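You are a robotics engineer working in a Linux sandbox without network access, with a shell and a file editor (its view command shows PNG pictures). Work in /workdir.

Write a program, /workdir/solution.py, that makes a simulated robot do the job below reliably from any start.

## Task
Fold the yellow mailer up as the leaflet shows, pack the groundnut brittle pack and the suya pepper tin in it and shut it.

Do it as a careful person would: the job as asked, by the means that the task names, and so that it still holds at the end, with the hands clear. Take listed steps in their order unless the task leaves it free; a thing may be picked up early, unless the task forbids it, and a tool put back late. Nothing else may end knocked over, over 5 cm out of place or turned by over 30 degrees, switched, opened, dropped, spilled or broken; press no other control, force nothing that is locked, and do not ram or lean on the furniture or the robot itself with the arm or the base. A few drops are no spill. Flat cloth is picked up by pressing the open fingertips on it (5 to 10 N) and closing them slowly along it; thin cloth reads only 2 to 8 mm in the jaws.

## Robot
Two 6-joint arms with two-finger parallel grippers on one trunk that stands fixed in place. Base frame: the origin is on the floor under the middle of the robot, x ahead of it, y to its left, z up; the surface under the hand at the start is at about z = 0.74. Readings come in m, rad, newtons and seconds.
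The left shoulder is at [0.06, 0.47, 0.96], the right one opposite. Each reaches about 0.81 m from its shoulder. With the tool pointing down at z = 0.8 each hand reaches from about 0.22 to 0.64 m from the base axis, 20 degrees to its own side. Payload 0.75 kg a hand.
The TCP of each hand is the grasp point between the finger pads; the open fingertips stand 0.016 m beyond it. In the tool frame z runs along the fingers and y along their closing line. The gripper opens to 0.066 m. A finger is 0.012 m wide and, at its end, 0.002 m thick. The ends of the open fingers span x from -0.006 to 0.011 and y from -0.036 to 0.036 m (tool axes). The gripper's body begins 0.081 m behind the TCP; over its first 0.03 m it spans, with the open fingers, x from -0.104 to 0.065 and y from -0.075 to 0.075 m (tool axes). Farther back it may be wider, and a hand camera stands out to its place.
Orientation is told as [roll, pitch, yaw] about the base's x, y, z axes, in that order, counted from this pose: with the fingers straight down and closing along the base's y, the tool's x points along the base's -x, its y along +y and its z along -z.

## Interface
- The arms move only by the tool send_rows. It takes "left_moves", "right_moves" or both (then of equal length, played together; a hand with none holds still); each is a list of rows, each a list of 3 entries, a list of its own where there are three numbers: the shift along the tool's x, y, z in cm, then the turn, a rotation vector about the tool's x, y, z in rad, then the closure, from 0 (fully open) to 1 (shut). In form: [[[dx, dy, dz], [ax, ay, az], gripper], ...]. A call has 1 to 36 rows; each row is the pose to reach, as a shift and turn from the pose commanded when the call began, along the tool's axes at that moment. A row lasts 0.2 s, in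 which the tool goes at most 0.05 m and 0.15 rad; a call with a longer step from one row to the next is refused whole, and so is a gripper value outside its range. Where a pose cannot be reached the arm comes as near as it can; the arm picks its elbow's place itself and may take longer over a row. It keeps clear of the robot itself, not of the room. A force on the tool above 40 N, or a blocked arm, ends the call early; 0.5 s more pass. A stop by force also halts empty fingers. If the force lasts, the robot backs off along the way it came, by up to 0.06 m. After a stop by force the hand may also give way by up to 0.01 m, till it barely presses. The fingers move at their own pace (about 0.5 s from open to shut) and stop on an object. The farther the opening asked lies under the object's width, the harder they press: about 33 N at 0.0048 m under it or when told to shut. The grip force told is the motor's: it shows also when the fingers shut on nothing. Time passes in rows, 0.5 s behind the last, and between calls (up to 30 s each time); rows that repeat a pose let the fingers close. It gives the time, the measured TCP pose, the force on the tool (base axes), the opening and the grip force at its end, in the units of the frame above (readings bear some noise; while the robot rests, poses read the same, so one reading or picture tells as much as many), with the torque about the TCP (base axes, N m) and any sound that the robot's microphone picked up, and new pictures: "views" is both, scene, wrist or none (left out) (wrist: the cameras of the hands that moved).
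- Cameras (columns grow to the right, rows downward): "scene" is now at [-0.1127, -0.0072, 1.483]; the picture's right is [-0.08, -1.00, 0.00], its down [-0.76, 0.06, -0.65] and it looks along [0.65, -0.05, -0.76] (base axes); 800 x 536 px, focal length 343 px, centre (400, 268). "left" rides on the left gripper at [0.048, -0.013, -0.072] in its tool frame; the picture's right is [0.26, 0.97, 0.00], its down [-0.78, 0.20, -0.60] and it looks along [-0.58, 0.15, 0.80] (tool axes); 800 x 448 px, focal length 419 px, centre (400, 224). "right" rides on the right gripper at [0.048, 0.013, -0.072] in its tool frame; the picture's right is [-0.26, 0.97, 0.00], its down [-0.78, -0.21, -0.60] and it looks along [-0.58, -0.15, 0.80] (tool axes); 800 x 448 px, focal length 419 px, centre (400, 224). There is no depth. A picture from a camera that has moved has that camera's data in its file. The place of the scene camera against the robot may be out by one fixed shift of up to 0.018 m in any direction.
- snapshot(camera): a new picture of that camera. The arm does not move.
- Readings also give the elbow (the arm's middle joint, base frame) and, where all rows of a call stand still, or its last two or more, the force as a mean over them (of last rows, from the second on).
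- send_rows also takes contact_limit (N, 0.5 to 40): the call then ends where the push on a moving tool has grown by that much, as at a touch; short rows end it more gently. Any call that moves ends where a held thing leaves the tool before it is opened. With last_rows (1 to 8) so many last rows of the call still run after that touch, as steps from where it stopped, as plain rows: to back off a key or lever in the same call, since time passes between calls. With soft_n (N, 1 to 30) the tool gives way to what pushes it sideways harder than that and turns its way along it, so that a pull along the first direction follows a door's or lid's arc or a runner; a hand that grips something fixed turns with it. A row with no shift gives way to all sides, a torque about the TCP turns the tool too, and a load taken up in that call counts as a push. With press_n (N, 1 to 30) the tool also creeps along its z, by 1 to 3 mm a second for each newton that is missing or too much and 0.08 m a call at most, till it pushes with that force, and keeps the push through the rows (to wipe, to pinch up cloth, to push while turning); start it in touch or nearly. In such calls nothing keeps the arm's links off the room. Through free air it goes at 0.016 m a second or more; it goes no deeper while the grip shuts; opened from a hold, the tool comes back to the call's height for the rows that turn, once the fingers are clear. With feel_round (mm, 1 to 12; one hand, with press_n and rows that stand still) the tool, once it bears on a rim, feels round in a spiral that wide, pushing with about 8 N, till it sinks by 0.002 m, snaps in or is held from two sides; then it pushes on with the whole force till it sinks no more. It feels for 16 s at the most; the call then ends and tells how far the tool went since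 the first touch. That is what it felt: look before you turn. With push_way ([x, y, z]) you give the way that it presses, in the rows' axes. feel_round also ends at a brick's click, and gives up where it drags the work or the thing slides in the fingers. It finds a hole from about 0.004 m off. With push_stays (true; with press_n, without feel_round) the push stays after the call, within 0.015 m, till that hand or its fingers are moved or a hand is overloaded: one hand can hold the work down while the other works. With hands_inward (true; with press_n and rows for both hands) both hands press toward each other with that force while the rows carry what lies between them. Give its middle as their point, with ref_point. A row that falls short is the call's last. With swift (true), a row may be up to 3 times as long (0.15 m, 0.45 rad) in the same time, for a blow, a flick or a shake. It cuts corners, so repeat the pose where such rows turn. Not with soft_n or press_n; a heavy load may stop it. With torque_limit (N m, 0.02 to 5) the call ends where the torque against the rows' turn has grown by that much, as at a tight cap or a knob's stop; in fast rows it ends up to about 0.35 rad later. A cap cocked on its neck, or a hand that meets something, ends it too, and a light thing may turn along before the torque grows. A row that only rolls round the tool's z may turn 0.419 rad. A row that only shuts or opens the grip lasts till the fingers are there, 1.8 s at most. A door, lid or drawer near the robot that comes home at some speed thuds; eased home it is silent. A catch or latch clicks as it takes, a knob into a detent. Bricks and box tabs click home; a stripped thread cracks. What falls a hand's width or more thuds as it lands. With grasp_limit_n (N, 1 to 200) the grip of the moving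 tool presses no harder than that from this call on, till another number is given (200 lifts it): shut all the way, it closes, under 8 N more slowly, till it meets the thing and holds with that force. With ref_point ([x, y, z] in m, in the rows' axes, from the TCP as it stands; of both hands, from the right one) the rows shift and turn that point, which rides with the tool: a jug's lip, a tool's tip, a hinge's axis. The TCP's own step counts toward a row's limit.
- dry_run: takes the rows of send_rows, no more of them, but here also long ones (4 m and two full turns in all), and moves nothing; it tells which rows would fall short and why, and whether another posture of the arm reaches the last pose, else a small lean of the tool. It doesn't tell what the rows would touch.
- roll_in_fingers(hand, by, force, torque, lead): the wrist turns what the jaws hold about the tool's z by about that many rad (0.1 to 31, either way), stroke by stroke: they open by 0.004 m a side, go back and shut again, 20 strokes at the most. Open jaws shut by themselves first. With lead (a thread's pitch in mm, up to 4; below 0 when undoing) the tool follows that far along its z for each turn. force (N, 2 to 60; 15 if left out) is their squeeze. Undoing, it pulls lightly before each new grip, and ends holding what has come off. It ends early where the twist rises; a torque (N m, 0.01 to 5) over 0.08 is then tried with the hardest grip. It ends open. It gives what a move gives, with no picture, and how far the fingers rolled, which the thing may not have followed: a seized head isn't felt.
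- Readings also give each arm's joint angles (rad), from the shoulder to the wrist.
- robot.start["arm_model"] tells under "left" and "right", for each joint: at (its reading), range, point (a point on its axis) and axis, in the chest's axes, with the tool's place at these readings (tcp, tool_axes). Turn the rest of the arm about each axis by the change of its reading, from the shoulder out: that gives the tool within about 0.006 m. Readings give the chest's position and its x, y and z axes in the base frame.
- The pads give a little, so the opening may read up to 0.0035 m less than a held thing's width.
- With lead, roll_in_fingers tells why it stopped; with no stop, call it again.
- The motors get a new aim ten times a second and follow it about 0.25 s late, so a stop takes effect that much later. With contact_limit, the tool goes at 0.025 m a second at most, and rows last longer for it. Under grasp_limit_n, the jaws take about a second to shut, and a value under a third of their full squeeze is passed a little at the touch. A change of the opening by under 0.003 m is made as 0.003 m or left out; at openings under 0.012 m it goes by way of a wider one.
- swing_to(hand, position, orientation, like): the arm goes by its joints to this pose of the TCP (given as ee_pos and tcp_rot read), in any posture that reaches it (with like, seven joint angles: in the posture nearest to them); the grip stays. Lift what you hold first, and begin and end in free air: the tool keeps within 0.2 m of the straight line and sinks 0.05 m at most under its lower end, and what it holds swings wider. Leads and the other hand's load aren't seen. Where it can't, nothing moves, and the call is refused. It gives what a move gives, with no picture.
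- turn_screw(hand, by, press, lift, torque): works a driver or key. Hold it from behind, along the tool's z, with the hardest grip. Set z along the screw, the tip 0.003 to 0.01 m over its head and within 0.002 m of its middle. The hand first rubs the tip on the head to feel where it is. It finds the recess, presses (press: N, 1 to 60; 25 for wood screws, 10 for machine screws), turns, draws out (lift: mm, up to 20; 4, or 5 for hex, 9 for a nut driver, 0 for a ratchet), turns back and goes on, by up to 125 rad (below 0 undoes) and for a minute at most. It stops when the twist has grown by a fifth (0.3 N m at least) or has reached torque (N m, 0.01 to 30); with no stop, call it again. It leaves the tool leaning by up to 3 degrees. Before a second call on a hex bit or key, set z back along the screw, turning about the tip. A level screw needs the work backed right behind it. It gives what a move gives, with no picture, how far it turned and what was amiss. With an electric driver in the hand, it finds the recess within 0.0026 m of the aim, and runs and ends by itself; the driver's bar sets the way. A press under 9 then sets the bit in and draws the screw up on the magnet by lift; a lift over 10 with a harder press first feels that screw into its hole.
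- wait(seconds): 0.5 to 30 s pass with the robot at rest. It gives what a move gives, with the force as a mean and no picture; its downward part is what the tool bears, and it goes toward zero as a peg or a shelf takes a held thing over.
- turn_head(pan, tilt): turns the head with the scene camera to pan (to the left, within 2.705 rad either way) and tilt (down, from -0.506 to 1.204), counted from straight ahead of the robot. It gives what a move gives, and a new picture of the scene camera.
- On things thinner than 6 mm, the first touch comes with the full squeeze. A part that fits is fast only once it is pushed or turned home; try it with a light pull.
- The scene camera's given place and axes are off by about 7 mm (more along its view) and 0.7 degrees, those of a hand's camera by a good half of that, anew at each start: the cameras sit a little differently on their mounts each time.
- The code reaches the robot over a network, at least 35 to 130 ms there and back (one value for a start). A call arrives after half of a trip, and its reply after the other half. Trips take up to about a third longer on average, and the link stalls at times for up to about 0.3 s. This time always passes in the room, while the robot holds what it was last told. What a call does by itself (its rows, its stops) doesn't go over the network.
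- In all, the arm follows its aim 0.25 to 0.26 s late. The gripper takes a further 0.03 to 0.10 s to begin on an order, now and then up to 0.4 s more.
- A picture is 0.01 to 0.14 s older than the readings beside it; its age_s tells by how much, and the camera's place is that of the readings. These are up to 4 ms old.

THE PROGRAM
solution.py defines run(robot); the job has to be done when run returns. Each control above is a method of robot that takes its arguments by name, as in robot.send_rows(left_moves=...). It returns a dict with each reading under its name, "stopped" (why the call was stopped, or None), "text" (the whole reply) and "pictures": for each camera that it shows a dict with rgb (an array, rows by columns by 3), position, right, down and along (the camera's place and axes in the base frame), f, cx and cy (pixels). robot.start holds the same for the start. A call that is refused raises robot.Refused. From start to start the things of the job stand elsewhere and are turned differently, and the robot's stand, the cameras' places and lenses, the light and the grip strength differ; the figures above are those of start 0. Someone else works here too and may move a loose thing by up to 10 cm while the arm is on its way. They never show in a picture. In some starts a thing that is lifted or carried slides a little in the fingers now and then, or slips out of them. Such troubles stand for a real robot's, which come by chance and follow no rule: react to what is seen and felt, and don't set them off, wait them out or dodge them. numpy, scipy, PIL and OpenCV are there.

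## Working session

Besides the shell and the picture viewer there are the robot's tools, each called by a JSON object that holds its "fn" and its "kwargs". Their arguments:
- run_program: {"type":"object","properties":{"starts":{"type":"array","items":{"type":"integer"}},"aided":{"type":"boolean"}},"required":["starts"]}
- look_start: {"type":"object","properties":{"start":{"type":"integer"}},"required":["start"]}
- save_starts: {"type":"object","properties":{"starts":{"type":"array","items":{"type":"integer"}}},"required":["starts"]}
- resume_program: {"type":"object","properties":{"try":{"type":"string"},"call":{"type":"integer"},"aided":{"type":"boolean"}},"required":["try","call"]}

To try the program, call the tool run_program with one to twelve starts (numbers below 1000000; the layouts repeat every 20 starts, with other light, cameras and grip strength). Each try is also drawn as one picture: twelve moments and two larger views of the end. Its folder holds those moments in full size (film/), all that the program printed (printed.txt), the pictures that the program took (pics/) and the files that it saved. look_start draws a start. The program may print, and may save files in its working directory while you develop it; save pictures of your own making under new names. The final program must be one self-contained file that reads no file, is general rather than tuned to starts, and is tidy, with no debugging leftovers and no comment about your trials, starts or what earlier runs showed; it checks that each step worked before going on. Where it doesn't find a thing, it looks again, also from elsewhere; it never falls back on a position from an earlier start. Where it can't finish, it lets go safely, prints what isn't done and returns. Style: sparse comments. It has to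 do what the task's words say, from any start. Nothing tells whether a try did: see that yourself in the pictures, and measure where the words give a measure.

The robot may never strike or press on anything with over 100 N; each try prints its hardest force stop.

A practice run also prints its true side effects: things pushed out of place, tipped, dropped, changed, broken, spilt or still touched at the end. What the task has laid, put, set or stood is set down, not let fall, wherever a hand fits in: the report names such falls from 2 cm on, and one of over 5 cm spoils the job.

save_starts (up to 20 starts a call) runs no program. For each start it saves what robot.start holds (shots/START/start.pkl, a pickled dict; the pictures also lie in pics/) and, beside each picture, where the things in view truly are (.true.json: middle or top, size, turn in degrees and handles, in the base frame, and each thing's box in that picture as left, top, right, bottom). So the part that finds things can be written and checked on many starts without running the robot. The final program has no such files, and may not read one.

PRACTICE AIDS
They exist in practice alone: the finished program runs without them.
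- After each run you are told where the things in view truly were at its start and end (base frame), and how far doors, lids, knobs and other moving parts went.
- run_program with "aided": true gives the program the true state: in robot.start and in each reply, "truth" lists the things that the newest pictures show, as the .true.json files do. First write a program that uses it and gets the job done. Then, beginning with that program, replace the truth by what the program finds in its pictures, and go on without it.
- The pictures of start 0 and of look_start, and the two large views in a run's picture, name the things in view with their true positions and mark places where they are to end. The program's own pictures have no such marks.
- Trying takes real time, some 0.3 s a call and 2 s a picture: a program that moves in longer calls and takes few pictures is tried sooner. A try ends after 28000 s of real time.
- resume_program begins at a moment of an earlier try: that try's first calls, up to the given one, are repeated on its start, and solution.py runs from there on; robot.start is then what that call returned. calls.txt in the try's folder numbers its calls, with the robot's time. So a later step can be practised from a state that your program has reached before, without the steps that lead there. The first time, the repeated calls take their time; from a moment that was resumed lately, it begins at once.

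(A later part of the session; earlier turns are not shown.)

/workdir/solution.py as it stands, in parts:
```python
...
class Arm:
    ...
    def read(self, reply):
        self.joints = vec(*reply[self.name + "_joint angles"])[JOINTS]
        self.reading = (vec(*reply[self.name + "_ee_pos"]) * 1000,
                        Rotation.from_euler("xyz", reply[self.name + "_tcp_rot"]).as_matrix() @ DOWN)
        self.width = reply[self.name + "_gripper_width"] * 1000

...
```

```bash
cd /workdir && ./lgs 099_start233 | grep -n -B6 -A10 "stopped" | cut -c1-230 | head -60; echo ------; ./lgs 099_start239 | grep -n -B4 -A8 "stopped" | cut -c1-230 | head -40; cat src/e_pack.py
```

```text
236-  locate pack [ 394. -456. -157.] share 0.67 d(0.5 1.3 1) z0 tilt0
237-209 take_up:6 |R p(467 13 121) e(1 2 1) F(1 -6 -0) w66   
238-210 take_up:7 |R p(465 16 65) e(0 2 1) F(-0 0 3) w66   
239-  take_up pack [ 396. -456. -158.] share 0.77 d(2.5 0.8 0) z0 tilt0
240-211 take_up:15 |R p(460 33 7) e(1 1 1) F(0 2 2) w66   
241-212 take_up:16 |R p(460 31 6) e(2 -1 -1) F(-1 2 4) w43   
242:213 set_down:7 |R p(440 31 92) e(406 26 73) F(-0 1 0) w24 STOP stopped in row 7 (right hand): the held thing left the tool; the commanded pose is now the measured one  
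243:STOPPED stopped in row 7 (right hand): the held thing left the tool; the commanded pose is now the measured one
244-  locate pack [ 398. -456. -156.] share 0.73 d(1.5 1.3 -0) z0 tilt0
245-221 take_up:6 |R p(468 17 120) e(1 1 0) F(-0 -6 0) w66   
246-222 take_up:7 |R p(467 17 65) e(1 -2 -0) F(1 1 4) w66   
247-  take_up pack [ 399. -456. -156.] share 0.76 d(2.5 1.3 1) z0 tilt0
248-223 take_up:15 |R p(460 36 7) e(1 0 1) F(-1 2 1) w66   
249-224 take_up:16 |R p(460 34 6) e(1 -1 -0) F(-0 1 5) w43   
250-225 set_down:7 |R p(35 2 19) e(1 -3 -1) F(-0 -0 2) w43   
251-226 set_down:10 |R p(36 2 6) e(2 -3 -3) F(6 -3 6) w43   
252-227 set_down:12 |R p(36 3 6) e(1 -2 -3) F(2 -2 2) w55   
253-228 set_down:13 |R p(34 -17 113) e(0 0 1) F(-1 -1 -5) w55   
------
233-207 take_up:7 |R p(453 14 65) e(-0 -1 0) F(0 1 3) w66   
234-  take_up pack [ 394. -456. -184.] share 0.80 d(-1.0 0.6 0) z0 tilt0
235-208 take_up:15 |R p(456 30 5) e(1 -1 -1) F(0 1 2) w66   
236-209 take_up:16 |R p(456 30 3) e(1 -2 -3) F(1 -0 5) w43   
237:210 set_down:7 |R p(422 31 93) e(388 26 74) F(-0 2 0) w15 STOP stopped in row 8 (right hand): the held thing left the tool; the commanded pose is now the measured one  
238:STOPPED stopped in row 8 (right hand): the held thing left the tool; the commanded pose is now the measured one
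239-  locate pack [ 398. -456. -184.] share 0.62 d(-0.0 0.6 -3) z0 tilt0
240-218 take_up:6 |R p(454 16 120) e(0 1 0) F(0 -6 0) w66   
241-219 take_up:7 |R p(455 17 66) e(0 -1 1) F(0 1 2) w66   
242-  take_up pack [ 398. -456. -182.] share 0.80 d(-1.0 1.1 -0) z0 tilt0
243-220 take_up:15 |R p(456 34 7) e(1 -0 1) F(0 1 3) w66   
244-221 take_up:16 |R p(456 33 6) e(1 -2 -0) F(0 0 4) w43   
245-222 set_down:7 |R p(35 3 19) e(1 -2 0) F(-1 1 2) w43   
246-223 set_down:10 |R p(36 4 9) e(2 -1 0) F(5 -3 6) w44   


# ---------------------------------------------------------------- packing and shutting

LID_HINGE = vec(0, 60, 66.4)
PARKING = vec(400, 455)
PACKING_LEAN = (-12, 0)


def lid_axes(angle):
    """For a panel bent so far from upright toward the front: the way it lies from its crease, and its normal."""
    return vec(0, -sin(angle), cos(angle)), vec(0, -cos(angle), -sin(angle))


def on_tuck(lid, tuck, radius, behind=0.0):
    along, inward = lid_axes(lid + tuck)
    return LID_HINGE + 114.5 * lid_axes(lid)[0] + radius * along - behind * inward


def grasp_point(spot, R):
    """Where the fingertips are when they hold a good that stands at the spot."""
    return spot + max(11, 7 + OPEN_WIDTH / 2 * abs(R[2, 1])) * Z + 5 * R[:, 2]


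class Packer(Folder):
    """The handling of the goods, and the lid."""

    def __init__(self, robot):
        super().__init__(robot)
        disc = [(27 * cos(a), 27 * sin(a)) for a in range(0, 360, 15)]
        oblong = [(42.5, 22.5), (-42.5, 22.5), (-42.5, -22.5), (42.5, -22.5)]
        self.flap_missed = False
        self.goods = [Good("the suya pepper tin", disc, squeeze=12, bay=29),
                      Good("the groundnut brittle pack", oblong, squeeze=6, bay=34)]

    def views_of_table(self):
        """The scene camera's view, and then, as long as more are asked for, the hand cameras' from here and there."""
        yield self.scene()
        for x, y, heading in ((400, 380, 135), (430, 250, 135), (380, 200, 80), (430, 330, 200)):
            self.move({arm: [To(vec(x, arm.side * y, 990), arm.oriented(heading, -10, 0))] for arm in self.arms},
                      step=40, views="both")
            yield from [self.scene()] + [self.hand_view(arm) for arm in self.arms]

    def locate(self, good):
        """Looks for the good where it was last, and else all over the table."""
        for view in self.views_of_table():
            for rough in filter(None, (good.place, good.find(view))):
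                place, share = good.fit(view, rough)
                LOG.found(good, share, place)  #DBG
                if share > 0.3:
                    good.place = place
                    return place
        raise Failed(good.name + " is not to be seen")

    def choose_grasp(self, good, leans):
        """The heading and the leans that let the arm reach the good most easily."""
        arm = good.arm
        out = good.place.origin - arm.points[1]
        azimuth = arm.side * np.degrees(np.arctan2(out[1], out[0]))
        lengthwise = (arm.side * good.place.values[2] + vec(0, 180) + 45) % 360 - 45
        headings = np.arange(0, 360, 20) if good.round else lengthwise

        def cost(grasp):
            heading, along, across = grasp
            reach = arm.reach(good.place.origin, arm.oriented(*grasp))
            twisted = not max(azimuth + 25, -40) < heading < min(azimuth + 335, 310)
            return max(reach, 525) + 0.7 * abs(along) + 1.5 * abs(across) + 0.01 * abs(heading - 60) + 1000 * twisted

        return min(((heading, *lean) for heading in headings for lean in leans), key=cost)

    def take_up(self, good, leans):
        arm = good.arm
        heading, *lean = self.choose_grasp(good, leans)
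        R = arm.oriented(heading, *lean)
        inside = np.abs(self.box.local(good.place.origin)[:2] / [100, 60]).max() < 1
        aside = (0 if inside else 30) * unit(R[:, 0] * [1, 1, 0])
        self.go(arm, To(good.place.at(0, 0, 120) + aside - 40 * R[:, 2] * [1, 1, 0], R, 0.0), step=40, swivel=8)
        self.go(arm, To(good.place.at(0, 0, 11) + aside - 55 * R[:, 2]), rest=1, views="wrist")
        place, share = good.fit(self.hand_view(arm), good.place, 15)
        LOG.found(good, share, place)  #DBG
        if share < 0.25 or np.linalg.norm(place.origin - good.place.origin) > 25:
            raise Stopped(good.name + " has been moved")
        good.grasp = heading + arm.side * (place.values[2] - good.place.values[2]), *lean
        R = arm.oriented(*good.grasp)
        p = grasp_point(place.at(0, 0, CARD * inside), R)
        self.go(arm, To(p - 36 * R[:, 2], R), To(p), step=14, rest=1)
        self.go(arm, To(grip=1.0), step=50, rest=6, grasp_limit_n=good.squeeze)
        if abs(arm.width + 2.5 - good.width) > 5:
            self.go(arm, To(grip=0.0), rest=4)
            raise Stopped(good.name + " is not rightly in the fingers")

    def set_down(self, good, spot, heading, height):
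        """Carries the good at this height to the spot, turning it on the way, and lets go once it stands there."""
        arm, start = good.arm, good.arm.aim[0]
        over = vec(*start[:2], max(start[2], TABLE + height))
        end = grasp_point(spot, arm.oriented(heading, *good.grasp[1:]))
        path = [To(p, arm.oriented(turned, *good.grasp[1:])) for p, turned in
                zip(np.linspace(over, vec(*end[:2], TABLE + height), 4), np.linspace(good.grasp[0], heading, 4))]
        self.go(arm, To(start + 12 * Z), *path, To(end + 10 * Z), step=22, swivel=7)
        if not arm.holds:
            raise Stopped(good.name + " has slipped")
        self.go(arm, To(end), To(load=-2 * Z), step=4, rest=1)
        good.place = Place(*spot[:2], arm.side * heading)
        self.go(arm, To(grip=max(0.0, 1 - (good.width + 10) / OPEN_WIDTH), load=0 * Z), step=12, rest=4)
        self.go(arm, To(end - 105 * arm.aim[1][:, 2]))

    def park(self, good):
        if not good.arm.holds:
            self.take_up(good, [(along, across) for along in (0, -12, 12, -24, 24, -33, 33)
                                for across in (0, -8, 8, -15, 15)])
        self.set_down(good, vec(*PARKING * [1, good.arm.side], TABLE), np.clip(good.grasp[0], 70, 280), 22)

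    def is_parked(self, good):
        if good.arm.holds:
            return False
        x, y, _ = self.locate(good).values
        return 330 < x < 480 and 410 < good.arm.side * y < 500

    def handle(self, good, done, step):
        self.until(lambda: done(good), None, step, good)
        self.go(good.arm, To(), grasp_limit_n=200)

    def make_room(self):
        """The folding needs the whole middle of the table, so each hand sets the good on its side out of the way."""
        for good, arm in zip(sorted(self.goods, key=lambda g: -self.locate(g).values[1]), self.arms):
            good.arm = arm
        for good in self.goods:
            self.handle(good, self.is_parked, self.park)

    def stow(self, good):
        arm = good.arm
        if arm.holds and good.grasp[1:] != PACKING_LEAN:
            return self.park(good)
        if not arm.holds:
            if np.linalg.norm((good.place.origin - arm.points[1])[:2]) > 580:
                return self.park(good)
            self.take_up(good, [PACKING_LEAN])
        self.set_down(good, self.frame(arm)[0](good.bay, 4, CARD), arm.side * (self.box.values[2] + 90), 92)

    def is_stowed(self, good):
        if good.arm.holds:
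            return False
        x, y, _ = (self.box.local(self.locate(good).points(good.corners)) * [-good.arm.side, 1, 1]).T
        return -8 < x.min() and x.max() < 84 and -52 < y.min() and y.max() < 64

    def pack(self):
        self.place_tray()
        for good in self.goods:
            self.handle(good, self.is_stowed, self.stow)

    def fold_wings(self):
        """Each hand turns one wing in, and both then bring the lid down till the wings are between the side walls."""
        lid = self.angles["lid"]

        def pose(arm, share, lid, away=0, grip=None, press=0):
            at, way, _ = self.frame(arm)
            wing = self.angles[arm.name + " lid wing"] * (1 - share) + 92 * share
            along, inward = lid_axes(lid)
            out = X * cos(wing) + inward * sin(wing)
            lean = 12 - max(0, lid) / 7
            back = along * cos(lean) + out * sin(lean)
            return To(at(LID_HINGE + 86.9 * X + 34 * out + 76 * along + away * back),
                      axes(-way(back), np.cross(-way(back), way(out))), grip, -press * way(along))

        def both(*rows, **options):
            self.move({arm: [pose(arm, *row) for row in rows] for arm in self.arms}, **options)

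        both((0, lid, 42, 0.45), step=35, swivel=8, views="scene")
        self.confirm()
        both((0, lid, 0), step=18)
        self.pinch_card(*self.arms)
        both(*[(share, lid + share * max(0, -lid), 0, 1.0, 2) for share in np.linspace(0, 1, 7)[1:]],
             step=10, swivel=5, rest=1)
        both(*[(1, angle, 0, 1.0, 4) for angle in np.linspace(max(lid, 0), 60, 7)[1:]], step=10, swivel=4, rest=1)
        self.wait(15)
        both((0.98, 58, 0, 1.0, 0), (0.96, 56, 0, 0.75, 0), step=10, rest=2)
        self.angles.update({"lid": 35, "left lid wing": 86, "right lid wing": 86})
        way_out = (0, -20, 3), (32, -20, 9), (48, -10, 60)
        self.move({arm: [To(arm.aim[0] + self.frame(arm)[1](shift)) for shift in way_out] for arm in self.arms},
                  step=12)

    def back_up(self, arm, spot):
        """The way in to a spot behind the mailer, for the shut fingertips to stand against it there."""
        _, way, hand = self.frame(arm)
        R = hand(52, 35, -70)
        return [To(spot + way(190, 34, 70), R, 1.0, 0 * Z), To(spot + way(0, 19, 0) - 70 * R[:, 2]),
                To(spot + way(0, 14, 0))]

    def at_flap_end(self, arm, lid, tuck, away=0, grip=None):
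        at, way, _ = self.frame(arm)
        p = on_tuck(lid, tuck, np.interp(lid, (50, 65), (38, 47))) + (64 + away) * X
        return To(at(p), axes(way(-X), np.cross(way(-X), way(lid_axes(lid + tuck)[0]))), grip)

    def fold_tuck(self, arm, other):
        """One hand bends the tuck flap square by its end, while the other stands against the lid's foot."""
        at, way, _ = self.frame(arm)
        lid, start = self.angles["lid"], self.angles["tuck flap"]
        along, inward = lid_axes(lid)
        pinch = partial(self.at_flap_end, arm, lid)
        foot = at(LID_HINGE + 15 * X + 12 * along - 5.5 * inward)
        way_in = self.back_up(other, foot)
        self.move({arm: [pinch(start, 110, 0.45), pinch(start, 45)], other: way_in[:2]},
                  step=30, swivel=8, views="both")
        self.confirm()
        self.move({arm: [pinch(start, 30)], other: way_in[2:]}, step=20)
        self.move({arm: [pinch(start)], other: [To(foot)]}, step=10)
        self.pinch_card(arm)
        seconds, sprung = (20, 58) if self.flap_missed else (0, 45)
        for course, share in ((np.linspace(start, 96, 7)[1:], 1), ((70, sprung), 0)):
            self.move({arm: [pinch(tuck) for tuck in course],
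                       other: [To(load=share * tuck / 45 * way(inward)) for tuck in course]},
                      step=10, swivel=5, rest=2)
            self.wait(seconds * share)
        self.angles["tuck flap"], self.flap_missed = sprung - 3, False
        self.move({arm: [pinch(sprung, 0, 0.6), pinch(sprung, 45), pinch(sprung, 110)], other: way_in[::-1]}, step=20)

    def tuck_in(self, arm, other):
        """One open hand spans lid and flap and guides the flap in, while the other backs the mailer."""
        at, way, hand = self.frame(arm)
        lid, sprung = self.angles["lid"], self.angles["tuck flap"]
        arm.choose_finger(hand(22, 0, 0), -way(Y))

        def span(lid, tuck, radius, gap, opening=OPEN_WIDTH, down=1):
            p = on_tuck(lid, tuck, radius, 1.5)
            rear_gap = lambda a: (LID_HINGE - p - opening * vec(0, cos(a), -sin(a))) @ lid_axes(lid)[1] - 1.5
            lean = min(np.arange(-32, 14.0), key=lambda a: abs(rear_gap(a) - gap))
            push = 2.3 * max(0, tuck - sprung + 3) / radius * lid_axes(lid + tuck)[1]
            return at(p - 22 * X), hand(22, lean, 0), 1 - opening / OPEN_WIDTH, way(push - down * Z)

        def lead(*rows, **options):
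            course = [span(*row) for row in rows]
            self.move({arm: [To(*row) for row in course],
                       other: [To(load=-0.6 * max(0, row[3] @ way(Y)) * way(Y)) for row in course]},
                      step=7, swivel=4, **options)

        def check(limit):
            _, behind, above = (arm.pose()[0] - arm.aim[0]) @ self.box.R
            if behind < limit or above > 9:
                self.flap_missed = True
                lead((53, 95, 42, 5), (48, sprung, 46, 15))
                raise Stopped("the flap has caught on the front wall")

        way_in = self.back_up(other, at(-22, 66, 52))
        p, R, *_ = span(lid, sprung, 44, 20)
        self.move({arm: [To(p + way(130, 0, 35), R, 0.0), To(p + 25 * Z)], other: way_in[:2]},
                  step=30, swivel=8, views="both")
        self.confirm()
        self.move({arm: [To(p + 10 * Z)], other: way_in[2:]}, step=20)
        self.go(other, To(at(-22, 66, 52)), step=8, rest=1)
        lead((max(40, lid), sprung + 2, 44, 12), (52, sprung + 8, 44, 8), (53, max(75, sprung + 15), 44, 5),
             (53, 95, 42, 3, 60), (52, 120, 40, 2, 50), rest=2)
        LOG.snap(self)  #DBG
        check(-7)
        lead((60, 116, 39, 0, 50, 3), (70, 112, 38, 0, 50, 6), rest=2)
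        LOG.snap(self)  #DBG
        check(-2)
        self.go(other, To(load=0 * Z), *way_in[::-1], step=20)
        arm.finger *= -1
        radius = np.linalg.norm((self.box.local(arm.pose()[0]) - LID_HINGE)[1:])
        on_lid = lambda a: at(LID_HINGE + radius * lid_axes(a)[0] - 1.5 * lid_axes(a)[1] - 22 * X)
        self.go(arm, To(on_lid(73), hand(22, -8, 0), 0.0, -6 * Z), To(on_lid(82), hand(22, 2, 0)),
                To(on_lid(91), hand(22, 8, 0), load=-8 * Z), step=6, rest=1)
        LOG.snap(self)  #DBG
        self.hold_shut(arm)

    def hold_shut(self, arm):
        """Keeps the lid pressed down till its creases have settled."""
        self.go(arm, To(load=-14 * Z), step=6, rest=2)
        self.angles.update({"lid": 91, "tuck flap": 89, "left lid wing": 89, "right lid wing": 89})
        self.wait(25)
        LOG.snap(self)  #DBG
        self.go(arm, To(load=0 * Z), To(arm.aim[0] + 70 * Z), step=12)

    def press_lid(self, arm):
        at, _, hand = self.frame(arm)
        on_lid = lambda a, above=1.5: at(LID_HINGE + 88 * lid_axes(a)[0] - above * lid_axes(a)[1])
        lid = self.angles["lid"]
        self.go(arm, To(on_lid(lid) + 70 * Z, hand(20, 0, 0), 1.0), To(on_lid(lid, 25)),
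                step=30, swivel=8, views="both")
        self.confirm()
        self.go(arm, *[To(on_lid(a), load=-8 * Z) for a in np.linspace(lid, 91, 3)], step=6, rest=1)
        self.hold_shut(arm)

    def lift_lid(self, arm):
        """Takes a lid that has come down with its flap outside by that flap, and lifts it half open."""
        lid, tuck = self.angles["lid"], self.angles["tuck flap"]
        self.go(arm, *[self.at_flap_end(arm, lid, tuck, away, 0.68) for away in (110, 70, 35)], step=30, swivel=8)
        self.go(arm, self.at_flap_end(arm, lid, tuck), step=10)
        self.pinch_card(arm)
        self.go(arm, *[self.at_flap_end(arm, a, tuck) for a in np.linspace(lid, 34, 5)[1:]], step=8, swivel=4, rest=2)
        LOG.snap(self)  #DBG
        self.wait(15)
        self.angles["lid"] = 46
        self.go(arm, self.at_flap_end(arm, 48, tuck), self.at_flap_end(arm, 48, tuck, 0, 0.5), step=8, rest=3)
        self.go(arm, *[self.at_flap_end(arm, 48, tuck, away) for away in (45, 110)], step=12)

    def carry(self, goal):
        """Both hands clamp the mailer by its side walls and slide it some way toward the goal."""
        start, change = self.box, goal.values - self.box.values
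        change[0] = np.clip(1.2 * change[0], -58, 58)

        def clamp(out, squeeze=0):
            frames, square = {arm: self.frame(arm) for arm in self.arms}, goal.R @ self.box.R.T
            return {arm: To(at(100 + out, -0.25 * change[0], 36 + 0.8 * max(0, out - 20)), square @ hand(58, 0, -90),
                            1.0, -squeeze * way(X))
                    for arm, (at, way, hand) in frames.items()}

        def both(*rows, **options):
            self.move({arm: [row[arm] for row in rows] for arm in self.arms}, **options)

        both(clamp(110), clamp(22), step=35, swivel=8, views="both")
        self.confirm()
        rows = [clamp(0), clamp(0, 22)]
        for share in np.linspace(0, 1, 5)[1:]:
            self.box = Place(*(start.values + share * change))
            rows.append(clamp(0, 22))
        both(*rows, step=9, rest=2)
        both(clamp(0), clamp(22), clamp(110), step=20)

    def next_for_lid(self, unsure):
        lid, tuck = self.angles["lid"], self.angles["tuck flap"]
        wings = min(self.angles[arm.name + " lid wing"] for arm in self.arms)
        if lid > 62 and tuck > 75:
            self.press_lid(self.right)
        elif not self.lies_at(self.work_place(TRAY_DISTANCE), 2):
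            self.carry(self.work_place(TRAY_DISTANCE))
        elif lid > 54:
            self.lift_lid(self.right)
        elif lid < 26 or wings < 62:
            self.fold_wings()
        elif tuck < (55 if self.flap_missed else 25):
            unsure["tuck flap"] = -60, 115
            self.fold_tuck(self.right, self.left)
        else:
            LOG.mark(self, "in")  #DBG
            self.tuck_in(self.right, self.left)

    def shut(self):
        """The head sees the half shut lid edge-on, so from here on the hands rest beside the mailer and look too."""
        self.cameras = "both"
        for arm in self.arms:
            at, _, hand = self.frame(arm)
            arm.rest_pose = at(240, -15, 225), hand(25, 14, 0)
        unsure = {"lid": (-25, 94), "tuck flap": (-60, 15), "left lid wing": (-5, 92), "right lid wing": (-5, 92)}
        self.until(lambda: self.angles["lid"] > 86 and self.angles["tuck flap"] > 75, unsure,
                   self.next_for_lid, unsure, tries=18)

    def give_up(self):
        with suppress(Stopped, self.robot.Refused):
            self.withdraw()
            for good in self.goods:
                if good.arm and good.arm.holds:
                    self.park(good)
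            self.rest()
```

```bash
cd /workdir && python3 wrap.py; python3 mk.py final && wc -l solution.py && grep -n -i -E "LOG|truth|DBG|pickle|open\(" solution.py | head; awk 'length>120' solution.py | wc -l; python3 -c "import ast;ast.parse(open('solution.py').read())"; cp solution.py final_b.py; cp -r src src_b
```

```text
1847 lines
1847 solution.py
332:        self.shade = np.log(green + 10)
336:        self.arms = cv2.morphologyEx(np.uint8(self.grey & (red < self.level)), cv2.MORPH_OPEN,
420:        offset, drop = find_drops(-np.log(red + 25) if reach > 4 else -red / 60, pixels, normals, reach)
531:    dark = cv2.dilate(cv2.morphologyEx(dark, cv2.MORPH_OPEN, np.ones((9, 9))), np.ones((9, 9)))
801:        return cv2.morphologyEx(np.uint8(own), cv2.MORPH_CLOSE, np.ones((2 * view.zoom + 3,) * 2)) > 0
846:    count, labels, stats, _ = cv2.connectedComponentsWithStats(cv2.morphologyEx(white, cv2.MORPH_CLOSE,
0
```

{"fn": "run_program", "kwargs": {"starts": [400,401,402,403,404,405,406,407,408,409]}}

```text
start 400: the program ran to its end; ended at 676 s after 240 calls; force stops 0; side effects: none; picture: runs/100_start400/film.png
truly, at the start (base frame, m): yellow mailer middle [0.38, -0.142, 0.741], turned -28.0 degrees; groundnut brittle pack middle [0.423, -0.402, 0.749], turned 6.0 degrees; yellow mailer inside top [0.382, -0.139, 0.743], turned -28.0 degrees; suya pepper tin middle [0.563, 0.239, 0.749], turned -50.0 degrees; yellow mailer left back ear middle [0.316, -0.006, 0.741], turned to 0.0 degrees (shut 90.0, open 0.0); yellow mailer left lid wing middle [0.368, 0.071, 0.741], turned to 0.0 degrees (shut 90.0, open 0.0); yellow mailer back wall middle [0.423, -0.061, 0.741], turned to -0.0 degrees (shut 90.0, open 0.0); yellow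 mailer lid middle [0.465, 0.018, 0.741], turned to -0.0 degrees (shut 90.0, open 0.0); yellow mailer left outer wall middle [0.265, -0.081, 0.741], turned to -0.0 degrees (shut 90.0, open 0.0); yellow mailer left wall top middle [0.233, -0.064, 0.741], turned to 0.0 degrees (shut 90.0, open 0.0); yellow mailer left inner wall middle [0.202, -0.048, 0.741], turned to 0.0 degrees (shut 90.0, open 0.0); yellow mailer tuck flap middle [0.506, 0.094, 0.741], turned to -0.0 degrees (shut 90.0, open 0.0); yellow mailer right front ear middle [0.445, -0.279, 0.741], turned to -0.0 degrees (shut 90.0, open 0.0); yellow mailer right lid wing middle [0.564, -0.034, 0.741], turned to 0.0 degrees (shut 90.0, open 0.0); yellow mailer left front ear middle [0.231, -0.165, 0.741], turned to -0.0 degrees (shut 90.0, open 0.0); yellow mailer right back ear middle [0.53, -0.12, 0.741], turned to 0.0 degrees (shut 90.0, open 0.0)
truly, at the end (base frame, m): yellow mailer left wall top middle [0.369, 0.096, 0.807], turned to 82.6 degrees (shut 90.0, open 0.0); yellow mailer right wall top middle [0.374, -0.094, 0.807], turned to 81.0 degrees (shut 90.0, open 0.0); yellow mailer left outer wall middle [0.369, 0.099, 0.774], turned to 89.6 degrees (shut 90.0, open 0.0); yellow mailer right outer wall middle [0.374, -0.097, 0.774], turned to 89.6 degrees (shut 90.0, open 0.0); yellow mailer left lid wing middle [0.37, 0.088, 0.78], turned to 89.1 degrees (shut 90.0, open 0.0); yellow mailer right lid wing middle [0.375, -0.086, 0.78], turned to 89.1 degrees (shut 90.0, open 0.0); yellow mailer left inner wall middle [0.369, 0.092, 0.775], turned to 96.7 degrees (shut 90.0, open 0.0); yellow mailer right inner wall middle [0.374, -0.09, 0.776], turned to 98.3 degrees (shut 90.0, open 0.0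); yellow mailer lid middle [0.372, 0.001, 0.804], turned to 91.5 degrees (shut 90.0, open 0.0); yellow mailer front wall middle [0.312, 0.0, 0.774], turned to 89.4 degrees (shut 90.0, open 0.0); yellow mailer tuck flap middle [0.315, 0.0, 0.773], turned to 88.1 degrees (shut 90.0, open 0.0); yellow mailer back wall middle [0.43, 0.002, 0.774], turned to 90.8 degrees (shut 90.0, open 0.0)
truly, parts that move: yellow mailer left back ear turns from 90 (shut) to 0 (open) degrees: 0 at the start, 0 to 166.1 on the way, 89.5 at the end; yellow mailer left lid wing turns from 90 (shut) to 0 (open) degrees: 0 at the start, -3.5 to 90.1 on the way, 89.1 at the end; yellow mailer back wall turns from 90 (shut) to 0 (open) degrees: -0 at the start, -0 to 92.3 on the way, 90.8 at the end; yellow mailer lid turns from 90 (shut) to 0 (open) degrees: -0 at the start, -34.6 to 91.5 on the way, 91.5 at the end; yellow mailer left outer wall turns from 90 (shut) to 0 (open) degrees: -0 at the start, -0 to 90.4 on the way, 89.6 at the end; yellow mailer left wall top turns from 90 (shut) to 0 (open) degrees: 0 at the start, -0.1 to 98.2 on the way, 82.6 at the end; yellow mailer left inner wall turns from 90 (shut) to 0 (open) degrees: 0 at the start, 0 to 108.7 on the way, 96.7 at the end; yellow mailer tuck flap turns from 90 (shut) to 0 (open) degrees: -0 at the start, -3.7 to 123.3 on the way, 88.1 at the end
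The mailer is folded, packed and shut.

start 401: the program ran to its end; ended at 668 s after 242 calls; force stops 0; side effects: none; picture: runs/100_start401/film.png
truly, at the start (base frame, m): yellow mailer middle [0.319, 0.087, 0.741], turned -100.0 degrees; groundnut brittle pack middle [0.526, -0.193, 0.749], turned -97.0 degrees; yellow mailer inside top [0.323, 0.086, 0.743], turned -100.0 degrees; suya pepper tin middle [0.56, 0.285, 0.749], turned 7.0 degrees; yellow mailer right inner wall middle [0.285, -0.113, 0.741], turned to 0.0 degrees (shut 90.0, open 0.0); yellow mailer right wall top middle [0.291, -0.078, 0.741], turned to 0.0 degrees (shut 90.0, open 0.0); yellow mailer right outer wall middle [0.297, -0.042, 0.741], turned to -0.0 degrees (shut 90.0, open 0.0); yellow mailer left outer wall middle [0.341, 0.216, 0.741], turned to -0.0 degrees (shut 90.0, open 0.0); yellow mailer right back ear middle [0.387, -0.048, 0.741], turned to 0.0 degrees (shut 90.0, open 0.0); yellow mailer left wall top middle [0.347, 0.251, 0.741], turned to 0.0 degrees (shut 90.0, open 0.0); yellow mailer left inner wall middle [0.353, 0.286, 0.741], turned to 0.0 degrees (shut 90.0, open 0.0); yellow mailer left back ear middle [0.428, 0.191, 0.741], turned to 0.0 degrees (shut 90.0, open 0.0); yellow mailer left front ear middle [0.25, 0.221, 0.741], turned to -0.0 degrees (shut 90.0, open 0.0); yellow mailer right front ear middle [0.21, -0.018, 0.741], turned to -0.0 degrees (shut 90.0, open 0.0); yellow mailer right lid wing middle [0.48, -0.053, 0.741], turned to 0.0 degrees (shut 90.0, open 0.0); yellow mailer back wall middle [0.409, 0.071, 0.741], turned to -0.0 degrees (shut 90.0, open 0.0)
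truly, at the end (base frame, m): yellow mailer right wall top middle [0.371, -0.098, 0.807], turned to 81.7 degrees (shut 90.0, open 0.0); yellow mailer left wall top middle [0.37, 0.092, 0.807], turned to 81.1 degrees (shut 90.0, open 0.0); yellow mailer right outer wall middle [0.371, -0.101, 0.774], turned to 89.6 degrees (shut 90.0, open 0.0); yellow mailer left outer wall middle [0.37, 0.096, 0.774], turned to 89.6 degrees (shut 90.0, open 0.0); yellow mailer right lid wing middle [0.372, -0.09, 0.78], turned to 89.1 degrees (shut 90.0, open 0.0); yellow mailer right inner wall middle [0.371, -0.094, 0.775], turned to 97.6 degrees (shut 90.0, open 0.0); yellow mailer left lid wing middle [0.371, 0.084, 0.78], turned to 89.1 degrees (shut 90.0, open 0.0); yellow mailer left inner wall middle [0.37, 0.088, 0.776], turned to 98.2 degrees (shut 90.0, open 0.0); yellow mailer lid middle [0.371, -0.003, 0.804], turned to 91.5 degrees (shut 90.0, open 0.0); yellow mailer front wall middle [0.311, -0.003, 0.774], turned to 89.4 degrees (shut 90.0, open 0.0); yellow mailer tuck flap middle [0.314, -0.003, 0.773], turned to 88.1 degrees (shut 90.0, open 0.0); yellow mailer back wall middle [0.429, -0.003, 0.774], turned to 90.8 degrees (shut 90.0, open 0.0); leaflet middle [0.739, 0.37, 0.873], turned -96.0 degrees
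truly, parts that move: yellow mailer right inner wall turns from 90 (shut) to 0 (open) degrees: 0 at the start, 0 to 110.1 on the way, 97.6 at the end; yellow mailer right wall top turns from 90 (shut) to 0 (open) degrees: 0 at the start, -0.1 to 98.3 on the way, 81.7 at the end; yellow mailer right outer wall turns from 90 (shut) to 0 (open) degrees: -0 at the start, -0 to 90.4 on the way, 89.6 at the end; yellow mailer left outer wall turns from 90 (shut) to 0 (open) degrees: -0 at the start, -0.1 to 90.4 on the way, 89.6 at the end; yellow mailer right back ear turns from 90 (shut) to 0 (open) degrees: 0 at the start, 0 to 170.1 on the way, 89.5 at the end; yellow mailer left wall top turns from 90 (shut) to 0 (open) degrees: 0 at the start, -0.1 to 98.5 on the way, 81.1 at the end; yellow mailer left inner wall turns from 90 (shut) to 0 (open) degrees: 0 at the start, 0 to 108.7 on the way, 98.2 at the end; yellow mailer left back ear turns from 90 (shut) to 0 (open) degrees: 0 at the start, 0 to 170.1 on the way, 89.5 at the end
The mailer is folded, packed and shut.

start 402: the program ran to its end; ended at 740 s after 273 calls; force stops 0; side effects: none; picture: runs/100_start402/film.png
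truly, at the start (base frame, m): yellow mailer middle [0.314, -0.02, 0.741], turned -76.0 degrees; groundnut brittle pack middle [0.414, -0.39, 0.749], turned -125.0 degrees; yellow mailer inside top [0.318, -0.019, 0.743], turned -76.0 degrees; suya pepper tin middle [0.368, 0.26, 0.749], turned 120.0 degrees; yellow mailer right outer wall middle [0.347, -0.147, 0.741], turned to -0.0 degrees (shut 90.0, open 0.0); yellow mailer right wall top middle [0.355, -0.181, 0.741], turned to 0.0 degrees (shut 90.0, open 0.0); yellow mailer right front ear middle [0.257, -0.159, 0.741], turned to -0.0 degrees (shut 90.0, open 0.0); yellow mailer right inner wall middle [0.364, -0.216, 0.741], turned to 0.0 degrees (shut 90.0, open 0.0); yellow mailer left back ear middle [0.372, 0.12, 0.741], turned to 0.0 degrees (shut 90.0, open 0.0); yellow mailer left outer wall middle [0.282, 0.107, 0.741], turned to -0.0 degrees (shut 90.0, open 0.0); yellow mailer right back ear middle [0.432, -0.115, 0.741], turned to 0.0 degrees (shut 90.0, open 0.0); yellow mailer left wall top middle [0.273, 0.142, 0.741], turned to 0.0 degrees (shut 90.0, open 0.0); yellow mailer back wall middle [0.403, 0.003, 0.741], turned to -0.0 degrees (shut 90.0, open 0.0); yellow mailer front wall middle [0.226, -0.042, 0.741], turned to 0.0 degrees (shut 90.0, open 0.0); yellow mailer left inner wall middle [0.265, 0.176, 0.741], turned to 0.0 degrees (shut 90.0, open 0.0); yellow mailer left lid wing middle [0.463, 0.133, 0.741], turned to 0.0 degrees (shut 90.0, open 0.0)
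truly, at the end (base frame, m): yellow mailer left wall top middle [0.362, 0.091, 0.807], turned to 80.9 degrees (shut 90.0, open 0.0); yellow mailer right wall top middle [0.38, -0.098, 0.807], turned to 81.2 degrees (shut 90.0, open 0.0); yellow mailer left outer wall middle [0.361, 0.095, 0.774], turned to 89.6 degrees (shut 90.0, open 0.0); yellow mailer right outer wall middle [0.38, -0.102, 0.774], turned to 89.6 degrees (shut 90.0, open 0.0); yellow mailer left lid wing middle [0.363, 0.084, 0.78], turned to 89.1 degrees (shut 90.0, open 0.0); yellow mailer right lid wing middle [0.38, -0.09, 0.78], turned to 89.1 degrees (shut 90.0, open 0.0); yellow mailer left inner wall middle [0.362, 0.088, 0.776], turned to 98.4 degrees (shut 90.0, open 0.0); yellow mailer right inner wall middle [0.379, -0.094, 0.776], turned to 98.1 degrees (shut 90.0, open 0.0); yellow mailer lid middle [0.371, -0.003, 0.804], turned to 91.3 degrees (shut 90.0, open 0.0); yellow mailer front wall middle [0.312, -0.009, 0.774], turned to 89.3 degrees (shut 90.0, open 0.0); yellow mailer tuck flap middle [0.315, -0.009, 0.773], turned to 88.3 degrees (shut 90.0, open 0.0); yellow mailer back wall middle [0.429, 0.002, 0.774], turned to 91.0 degrees (shut 90.0, open 0.0); leaflet middle [0.663, 0.337, 0.873], turned -75.0 degrees
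truly, parts that move: yellow mailer right outer wall turns from 90 (shut) to 0 (open) degrees: -0 at the start, -0 to 90.4 on the way, 89.6 at the end; yellow mailer right wall top turns from 90 (shut) to 0 (open) degrees: 0 at the start, 0 to 98.1 on the way, 81.2 at the end; yellow mailer right front ear turns from 90 (shut) to 0 (open) degrees: -0 at the start, -20.3 to 170 on the way, 89.5 at the end; yellow mailer right inner wall turns from 90 (shut) to 0 (open) degrees: 0 at the start, 0 to 109.8 on the way, 98.1 at the end; yellow mailer left back ear turns from 90 (shut) to 0 (open) degrees: 0 at the start, 0 to 168.5 on the way, 89.5 at the end; yellow mailer left outer wall turns from 90 (shut) to 0 (open) degrees: -0 at the start, -0.1 to 90.4 on the way, 89.6 at the end; yellow mailer right back ear turns from 90 (shut) to 0 (open) degrees: 0 at the start, 0 to 169.4 on the way, 89.5 at the end; yellow mailer left wall top turns from 90 (shut) to 0 (open) degrees: 0 at the start, 0 to 98.3 on the way, 80.9 at the end
The mailer is folded, packed and shut.

start 403: the program ran to its end; ended at 688 s after 249 calls; force stops 0; side effects: none; picture: runs/100_start403/film.png
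truly, at the start (base frame, m): yellow mailer middle [0.324, -0.097, 0.741], turned -61.0 degrees; groundnut brittle pack middle [0.546, -0.266, 0.749], turned 15.0 degrees; yellow mailer inside top [0.327, -0.096, 0.743], turned -61.0 degrees; suya pepper tin middle [0.509, 0.209, 0.749], turned -52.0 degrees; yellow mailer right inner wall middle [0.421, -0.274, 0.741], turned to 0.0 degrees (shut 90.0, open 0.0); yellow mailer right wall top middle [0.404, -0.244, 0.741], turned to 0.0 degrees (shut 90.0, open 0.0); yellow mailer right outer wall middle [0.387, -0.212, 0.741], turned to -0.0 degrees (shut 90.0, open 0.0); yellow mailer right front ear middle [0.303, -0.247, 0.741], turned to -0.0 degrees (shut 90.0, open 0.0); yellow mailer right back ear middle [0.461, -0.16, 0.741], turned to 0.0 degrees (shut 90.0, open 0.0); yellow mailer left back ear middle [0.344, 0.052, 0.741], turned to 0.0 degrees (shut 90.0, open 0.0); yellow mailer left lid wing middle [0.429, 0.088, 0.741], turned to 0.0 degrees (shut 90.0, open 0.0); yellow mailer left wall top middle [0.243, 0.049, 0.741], turned to 0.0 degrees (shut 90.0, open 0.0); yellow mailer left outer wall middle [0.26, 0.017, 0.741], turned to -0.0 degrees (shut 90.0, open 0.0); yellow mailer left inner wall middle [0.226, 0.079, 0.741], turned to 0.0 degrees (shut 90.0, open 0.0); yellow mailer back wall middle [0.404, -0.053, 0.741], turned to -0.0 degrees (shut 90.0, open 0.0); yellow mailer right lid wing middle [0.537, -0.107, 0.741], turned to 0.0 degrees (shut 90.0, open 0.0)
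truly, at the end (base frame, m): yellow mailer middle [0.369, 0.002, 0.741], turned -91.0 degrees; yellow mailer left wall top middle [0.371, 0.097, 0.807], turned to 81.7 degrees (shut 90.0, open 0.0); yellow mailer right wall top middle [0.367, -0.093, 0.807], turned to 80.4 degrees (shut 90.0, open 0.0); yellow mailer left outer wall middle [0.371, 0.1, 0.774], turned to 89.6 degrees (shut 90.0, open 0.0); yellow mailer left lid wing middle [0.372, 0.089, 0.78], turned to 89.1 degrees (shut 90.0, open 0.0); yellow mailer left inner wall middle [0.371, 0.093, 0.775], turned to 97.6 degrees (shut 90.0, open 0.0); yellow mailer right outer wall middle [0.367, -0.097, 0.774], turned to 89.7 degrees (shut 90.0, open 0.0); yellow mailer right lid wing middle [0.368, -0.085, 0.78], turned to 89.1 degrees (shut 90.0, open 0.0); yellow mailer right inner wall middle [0.367, -0.089, 0.776], turned to 98.9 degrees (shut 90.0, open 0.0); yellow mailer lid middle [0.369, 0.002, 0.804], turned to 91.1 degrees (shut 90.0, open 0.0); yellow mailer front wall middle [0.31, 0.003, 0.774], turned to 89.2 degrees (shut 90.0, open 0.0); yellow mailer tuck flap middle [0.313, 0.003, 0.773], turned to 88.5 degrees (shut 90.0, open 0.0); yellow mailer back wall middle [0.427, 0.001, 0.774], turned to 91.2 degrees (shut 90.0, open 0.0); leaflet middle [0.716, 0.415, 0.873], turned -86.0 degrees
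truly, parts that move: yellow mailer right inner wall turns from 90 (shut) to 0 (open) degrees: 0 at the start, 0 to 108.5 on the way, 98.9 at the end; yellow mailer right wall top turns from 90 (shut) to 0 (open) degrees: 0 at the start, -0.1 to 98.3 on the way, 80.4 at the end; yellow mailer right outer wall turns from 90 (shut) to 0 (open) degrees: -0 at the start, -0 to 90.4 on the way, 89.7 at the end; yellow mailer right front ear turns from 90 (shut) to 0 (open) degrees: -0 at the start, -21.6 to 169.9 on the way, 89.5 at the end; yellow mailer right back ear turns from 90 (shut) to 0 (open) degrees: 0 at the start, 0 to 170 on the way, 89.5 at the end; yellow mailer left back ear turns from 90 (shut) to 0 (open) degrees: 0 at the start, 0 to 167.8 on the way, 89.5 at the end; yellow mailer left lid wing turns from 90 (shut) to 0 (open) degrees: 0 at the start, -4.1 to 92.2 on the way, 89.1 at the end; yellow mailer left wall top turns from 90 (shut) to 0 (open) degrees: 0 at the start, -0.1 to 98.4 on the way, 81.7 at the end
The mailer is folded, packed and shut.

start 404: the program ran to its end; ended at 669 s after 236 calls; force stops 0; side effects: none; picture: runs/100_start404/film.png
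truly, at the start (base frame, m): yellow mailer middle [0.277, 0.084, 0.741], turned -101.0 degrees; groundnut brittle pack middle [0.599, -0.177, 0.749], turned 88.0 degrees; yellow mailer inside top [0.281, 0.083, 0.743], turned -101.0 degrees; suya pepper tin middle [0.473, 0.272, 0.749], turned -44.0 degrees; yellow mailer left wall top middle [0.309, 0.248, 0.741], turned to 0.0 degrees (shut 90.0, open 0.0); yellow mailer left inner wall middle [0.316, 0.282, 0.741], turned to 0.0 degrees (shut 90.0, open 0.0); yellow mailer left outer wall middle [0.302, 0.212, 0.741], turned to -0.0 degrees (shut 90.0, open 0.0); yellow mailer left back ear middle [0.389, 0.185, 0.741], turned to 0.0 degrees (shut 90.0, open 0.0); yellow mailer left front ear middle [0.212, 0.22, 0.741], turned to -0.0 degrees (shut 90.0, open 0.0); yellow mailer left lid wing middle [0.477, 0.157, 0.741], turned to 0.0 degrees (shut 90.0, open 0.0); yellow mailer back wall middle [0.366, 0.066, 0.741], turned to -0.0 degrees (shut 90.0, open 0.0); yellow mailer front wall middle [0.187, 0.102, 0.741], turned to 0.0 degrees (shut 90.0, open 0.0); yellow mailer lid middle [0.455, 0.048, 0.741], turned to -0.0 degrees (shut 90.0, open 0.0); yellow mailer right back ear middle [0.341, -0.053, 0.741], turned to 0.0 degrees (shut 90.0, open 0.0); yellow mailer tuck flap middle [0.539, 0.032, 0.741], turned to -0.0 degrees (shut 90.0, open 0.0); yellow mailer right outer wall middle [0.251, -0.045, 0.741], turned to -0.0 degrees (shut 90.0, open 0.0)
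truly, at the end (base frame, m): yellow mailer middle [0.372, 0.007, 0.741], turned -86.0 degrees; yellow mailer left wall top middle [0.366, 0.102, 0.807], turned to 81.5 degrees (shut 90.0, open 0.0); yellow mailer right wall top middle [0.379, -0.088, 0.807], turned to 83.0 degrees (shut 90.0, open 0.0); yellow mailer left outer wall middle [0.366, 0.105, 0.774], turned to 89.6 degrees (shut 90.0, open 0.0); yellow mailer left lid wing middle [0.367, 0.094, 0.78], turned to 89.1 degrees (shut 90.0, open 0.0); yellow mailer right outer wall middle [0.379, -0.091, 0.774], turned to 89.6 degrees (shut 90.0, open 0.0); yellow mailer left inner wall middle [0.366, 0.098, 0.776], turned to 97.8 degrees (shut 90.0, open 0.0); yellow mailer right lid wing middle [0.379, -0.08, 0.78], turned to 89.1 degrees (shut 90.0, open 0.0); yellow mailer right inner wall middle [0.378, -0.084, 0.775], turned to 96.3 degrees (shut 90.0, open 0.0); yellow mailer lid middle [0.373, 0.007, 0.804], turned to 91.3 degrees (shut 90.0, open 0.0); yellow mailer front wall middle [0.313, 0.003, 0.774], turned to 89.4 degrees (shut 90.0, open 0.0); yellow mailer tuck flap middle [0.316, 0.003, 0.773], turned to 88.3 degrees (shut 90.0, open 0.0); yellow mailer back wall middle [0.431, 0.011, 0.774], turned to 91.0 degrees (shut 90.0, open 0.0); leaflet middle [0.755, 0.268, 0.873], turned -80.0 degrees
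truly, parts that move: yellow mailer left wall top turns from 90 (shut) to 0 (open) degrees: 0 at the start, -0.1 to 98.5 on the way, 81.5 at the end; yellow mailer left inner wall turns from 90 (shut) to 0 (open) degrees: 0 at the start, 0 to 107.9 on the way, 97.8 at the end; yellow mailer left outer wall turns from 90 (shut) to 0 (open) degrees: -0 at the start, -0.1 to 90.4 on the way, 89.6 at the end; yellow mailer left back ear turns from 90 (shut) to 0 (open) degrees: 0 at the start, 0 to 166.6 on the way, 89.5 at the end; yellow mailer left front ear turns from 90 (shut) to 0 (open) degrees: -0 at the start, -34.7 to 169.5 on the way, 89.5 at the end; yellow mailer left lid wing turns from 90 (shut) to 0 (open) degrees: 0 at the start, -0.3 to 90.3 on the way, 89.1 at the end; yellow mailer back wall turns from 90 (shut) to 0 (open) degrees: -0 at the start, -0.1 to 92.3 on the way, 91 at the end; yellow mailer front wall turns from 90 (shut) to 0 (open) degrees: 0 at the start, 0 to 149.9 on the way, 89.4 at the end
The mailer is folded, packed and shut.

start 405: the program ran to its end; ended at 867 s after 340 calls; force stops 0; side effects: none; picture: runs/100_start405/film.png
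truly, at the start (base frame, m): yellow mailer middle [0.396, -0.092, 0.741], turned -130.0 degrees; groundnut brittle pack middle [0.464, -0.383, 0.749], turned 91.0 degrees; yellow mailer inside top [0.399, -0.095, 0.743], turned -130.0 degrees; suya pepper tin middle [0.417, 0.206, 0.749], turned 48.0 degrees; yellow mailer right back ear middle [0.387, -0.243, 0.741], turned to 0.0 degrees (shut 90.0, open 0.0); yellow mailer right lid wing middle [0.464, -0.294, 0.741], turned to 0.0 degrees (shut 90.0, open 0.0); yellow mailer right wall top middle [0.289, -0.22, 0.741], turned to 0.0 degrees (shut 90.0, open 0.0); yellow mailer right outer wall middle [0.312, -0.193, 0.741], turned to -0.0 degrees (shut 90.0, open 0.0); yellow mailer right inner wall middle [0.266, -0.247, 0.741], turned to 0.0 degrees (shut 90.0, open 0.0); yellow mailer back wall middle [0.466, -0.151, 0.741], turned to -0.0 degrees (shut 90.0, open 0.0); yellow mailer lid middle [0.535, -0.209, 0.741], turned to -0.0 degrees (shut 90.0, open 0.0); yellow mailer front wall middle [0.326, -0.034, 0.741], turned to 0.0 degrees (shut 90.0, open 0.0); yellow mailer left front ear middle [0.405, 0.059, 0.741], turned to -0.0 degrees (shut 90.0, open 0.0); yellow mailer tuck flap middle [0.601, -0.264, 0.741], turned to -0.0 degrees (shut 90.0, open 0.0); yellow mailer right front ear middle [0.249, -0.127, 0.741], turned to -0.0 degrees (shut 90.0, open 0.0); yellow mailer left outer wall middle [0.48, 0.008, 0.741], turned to -0.0 degrees (shut 90.0, open 0.0)
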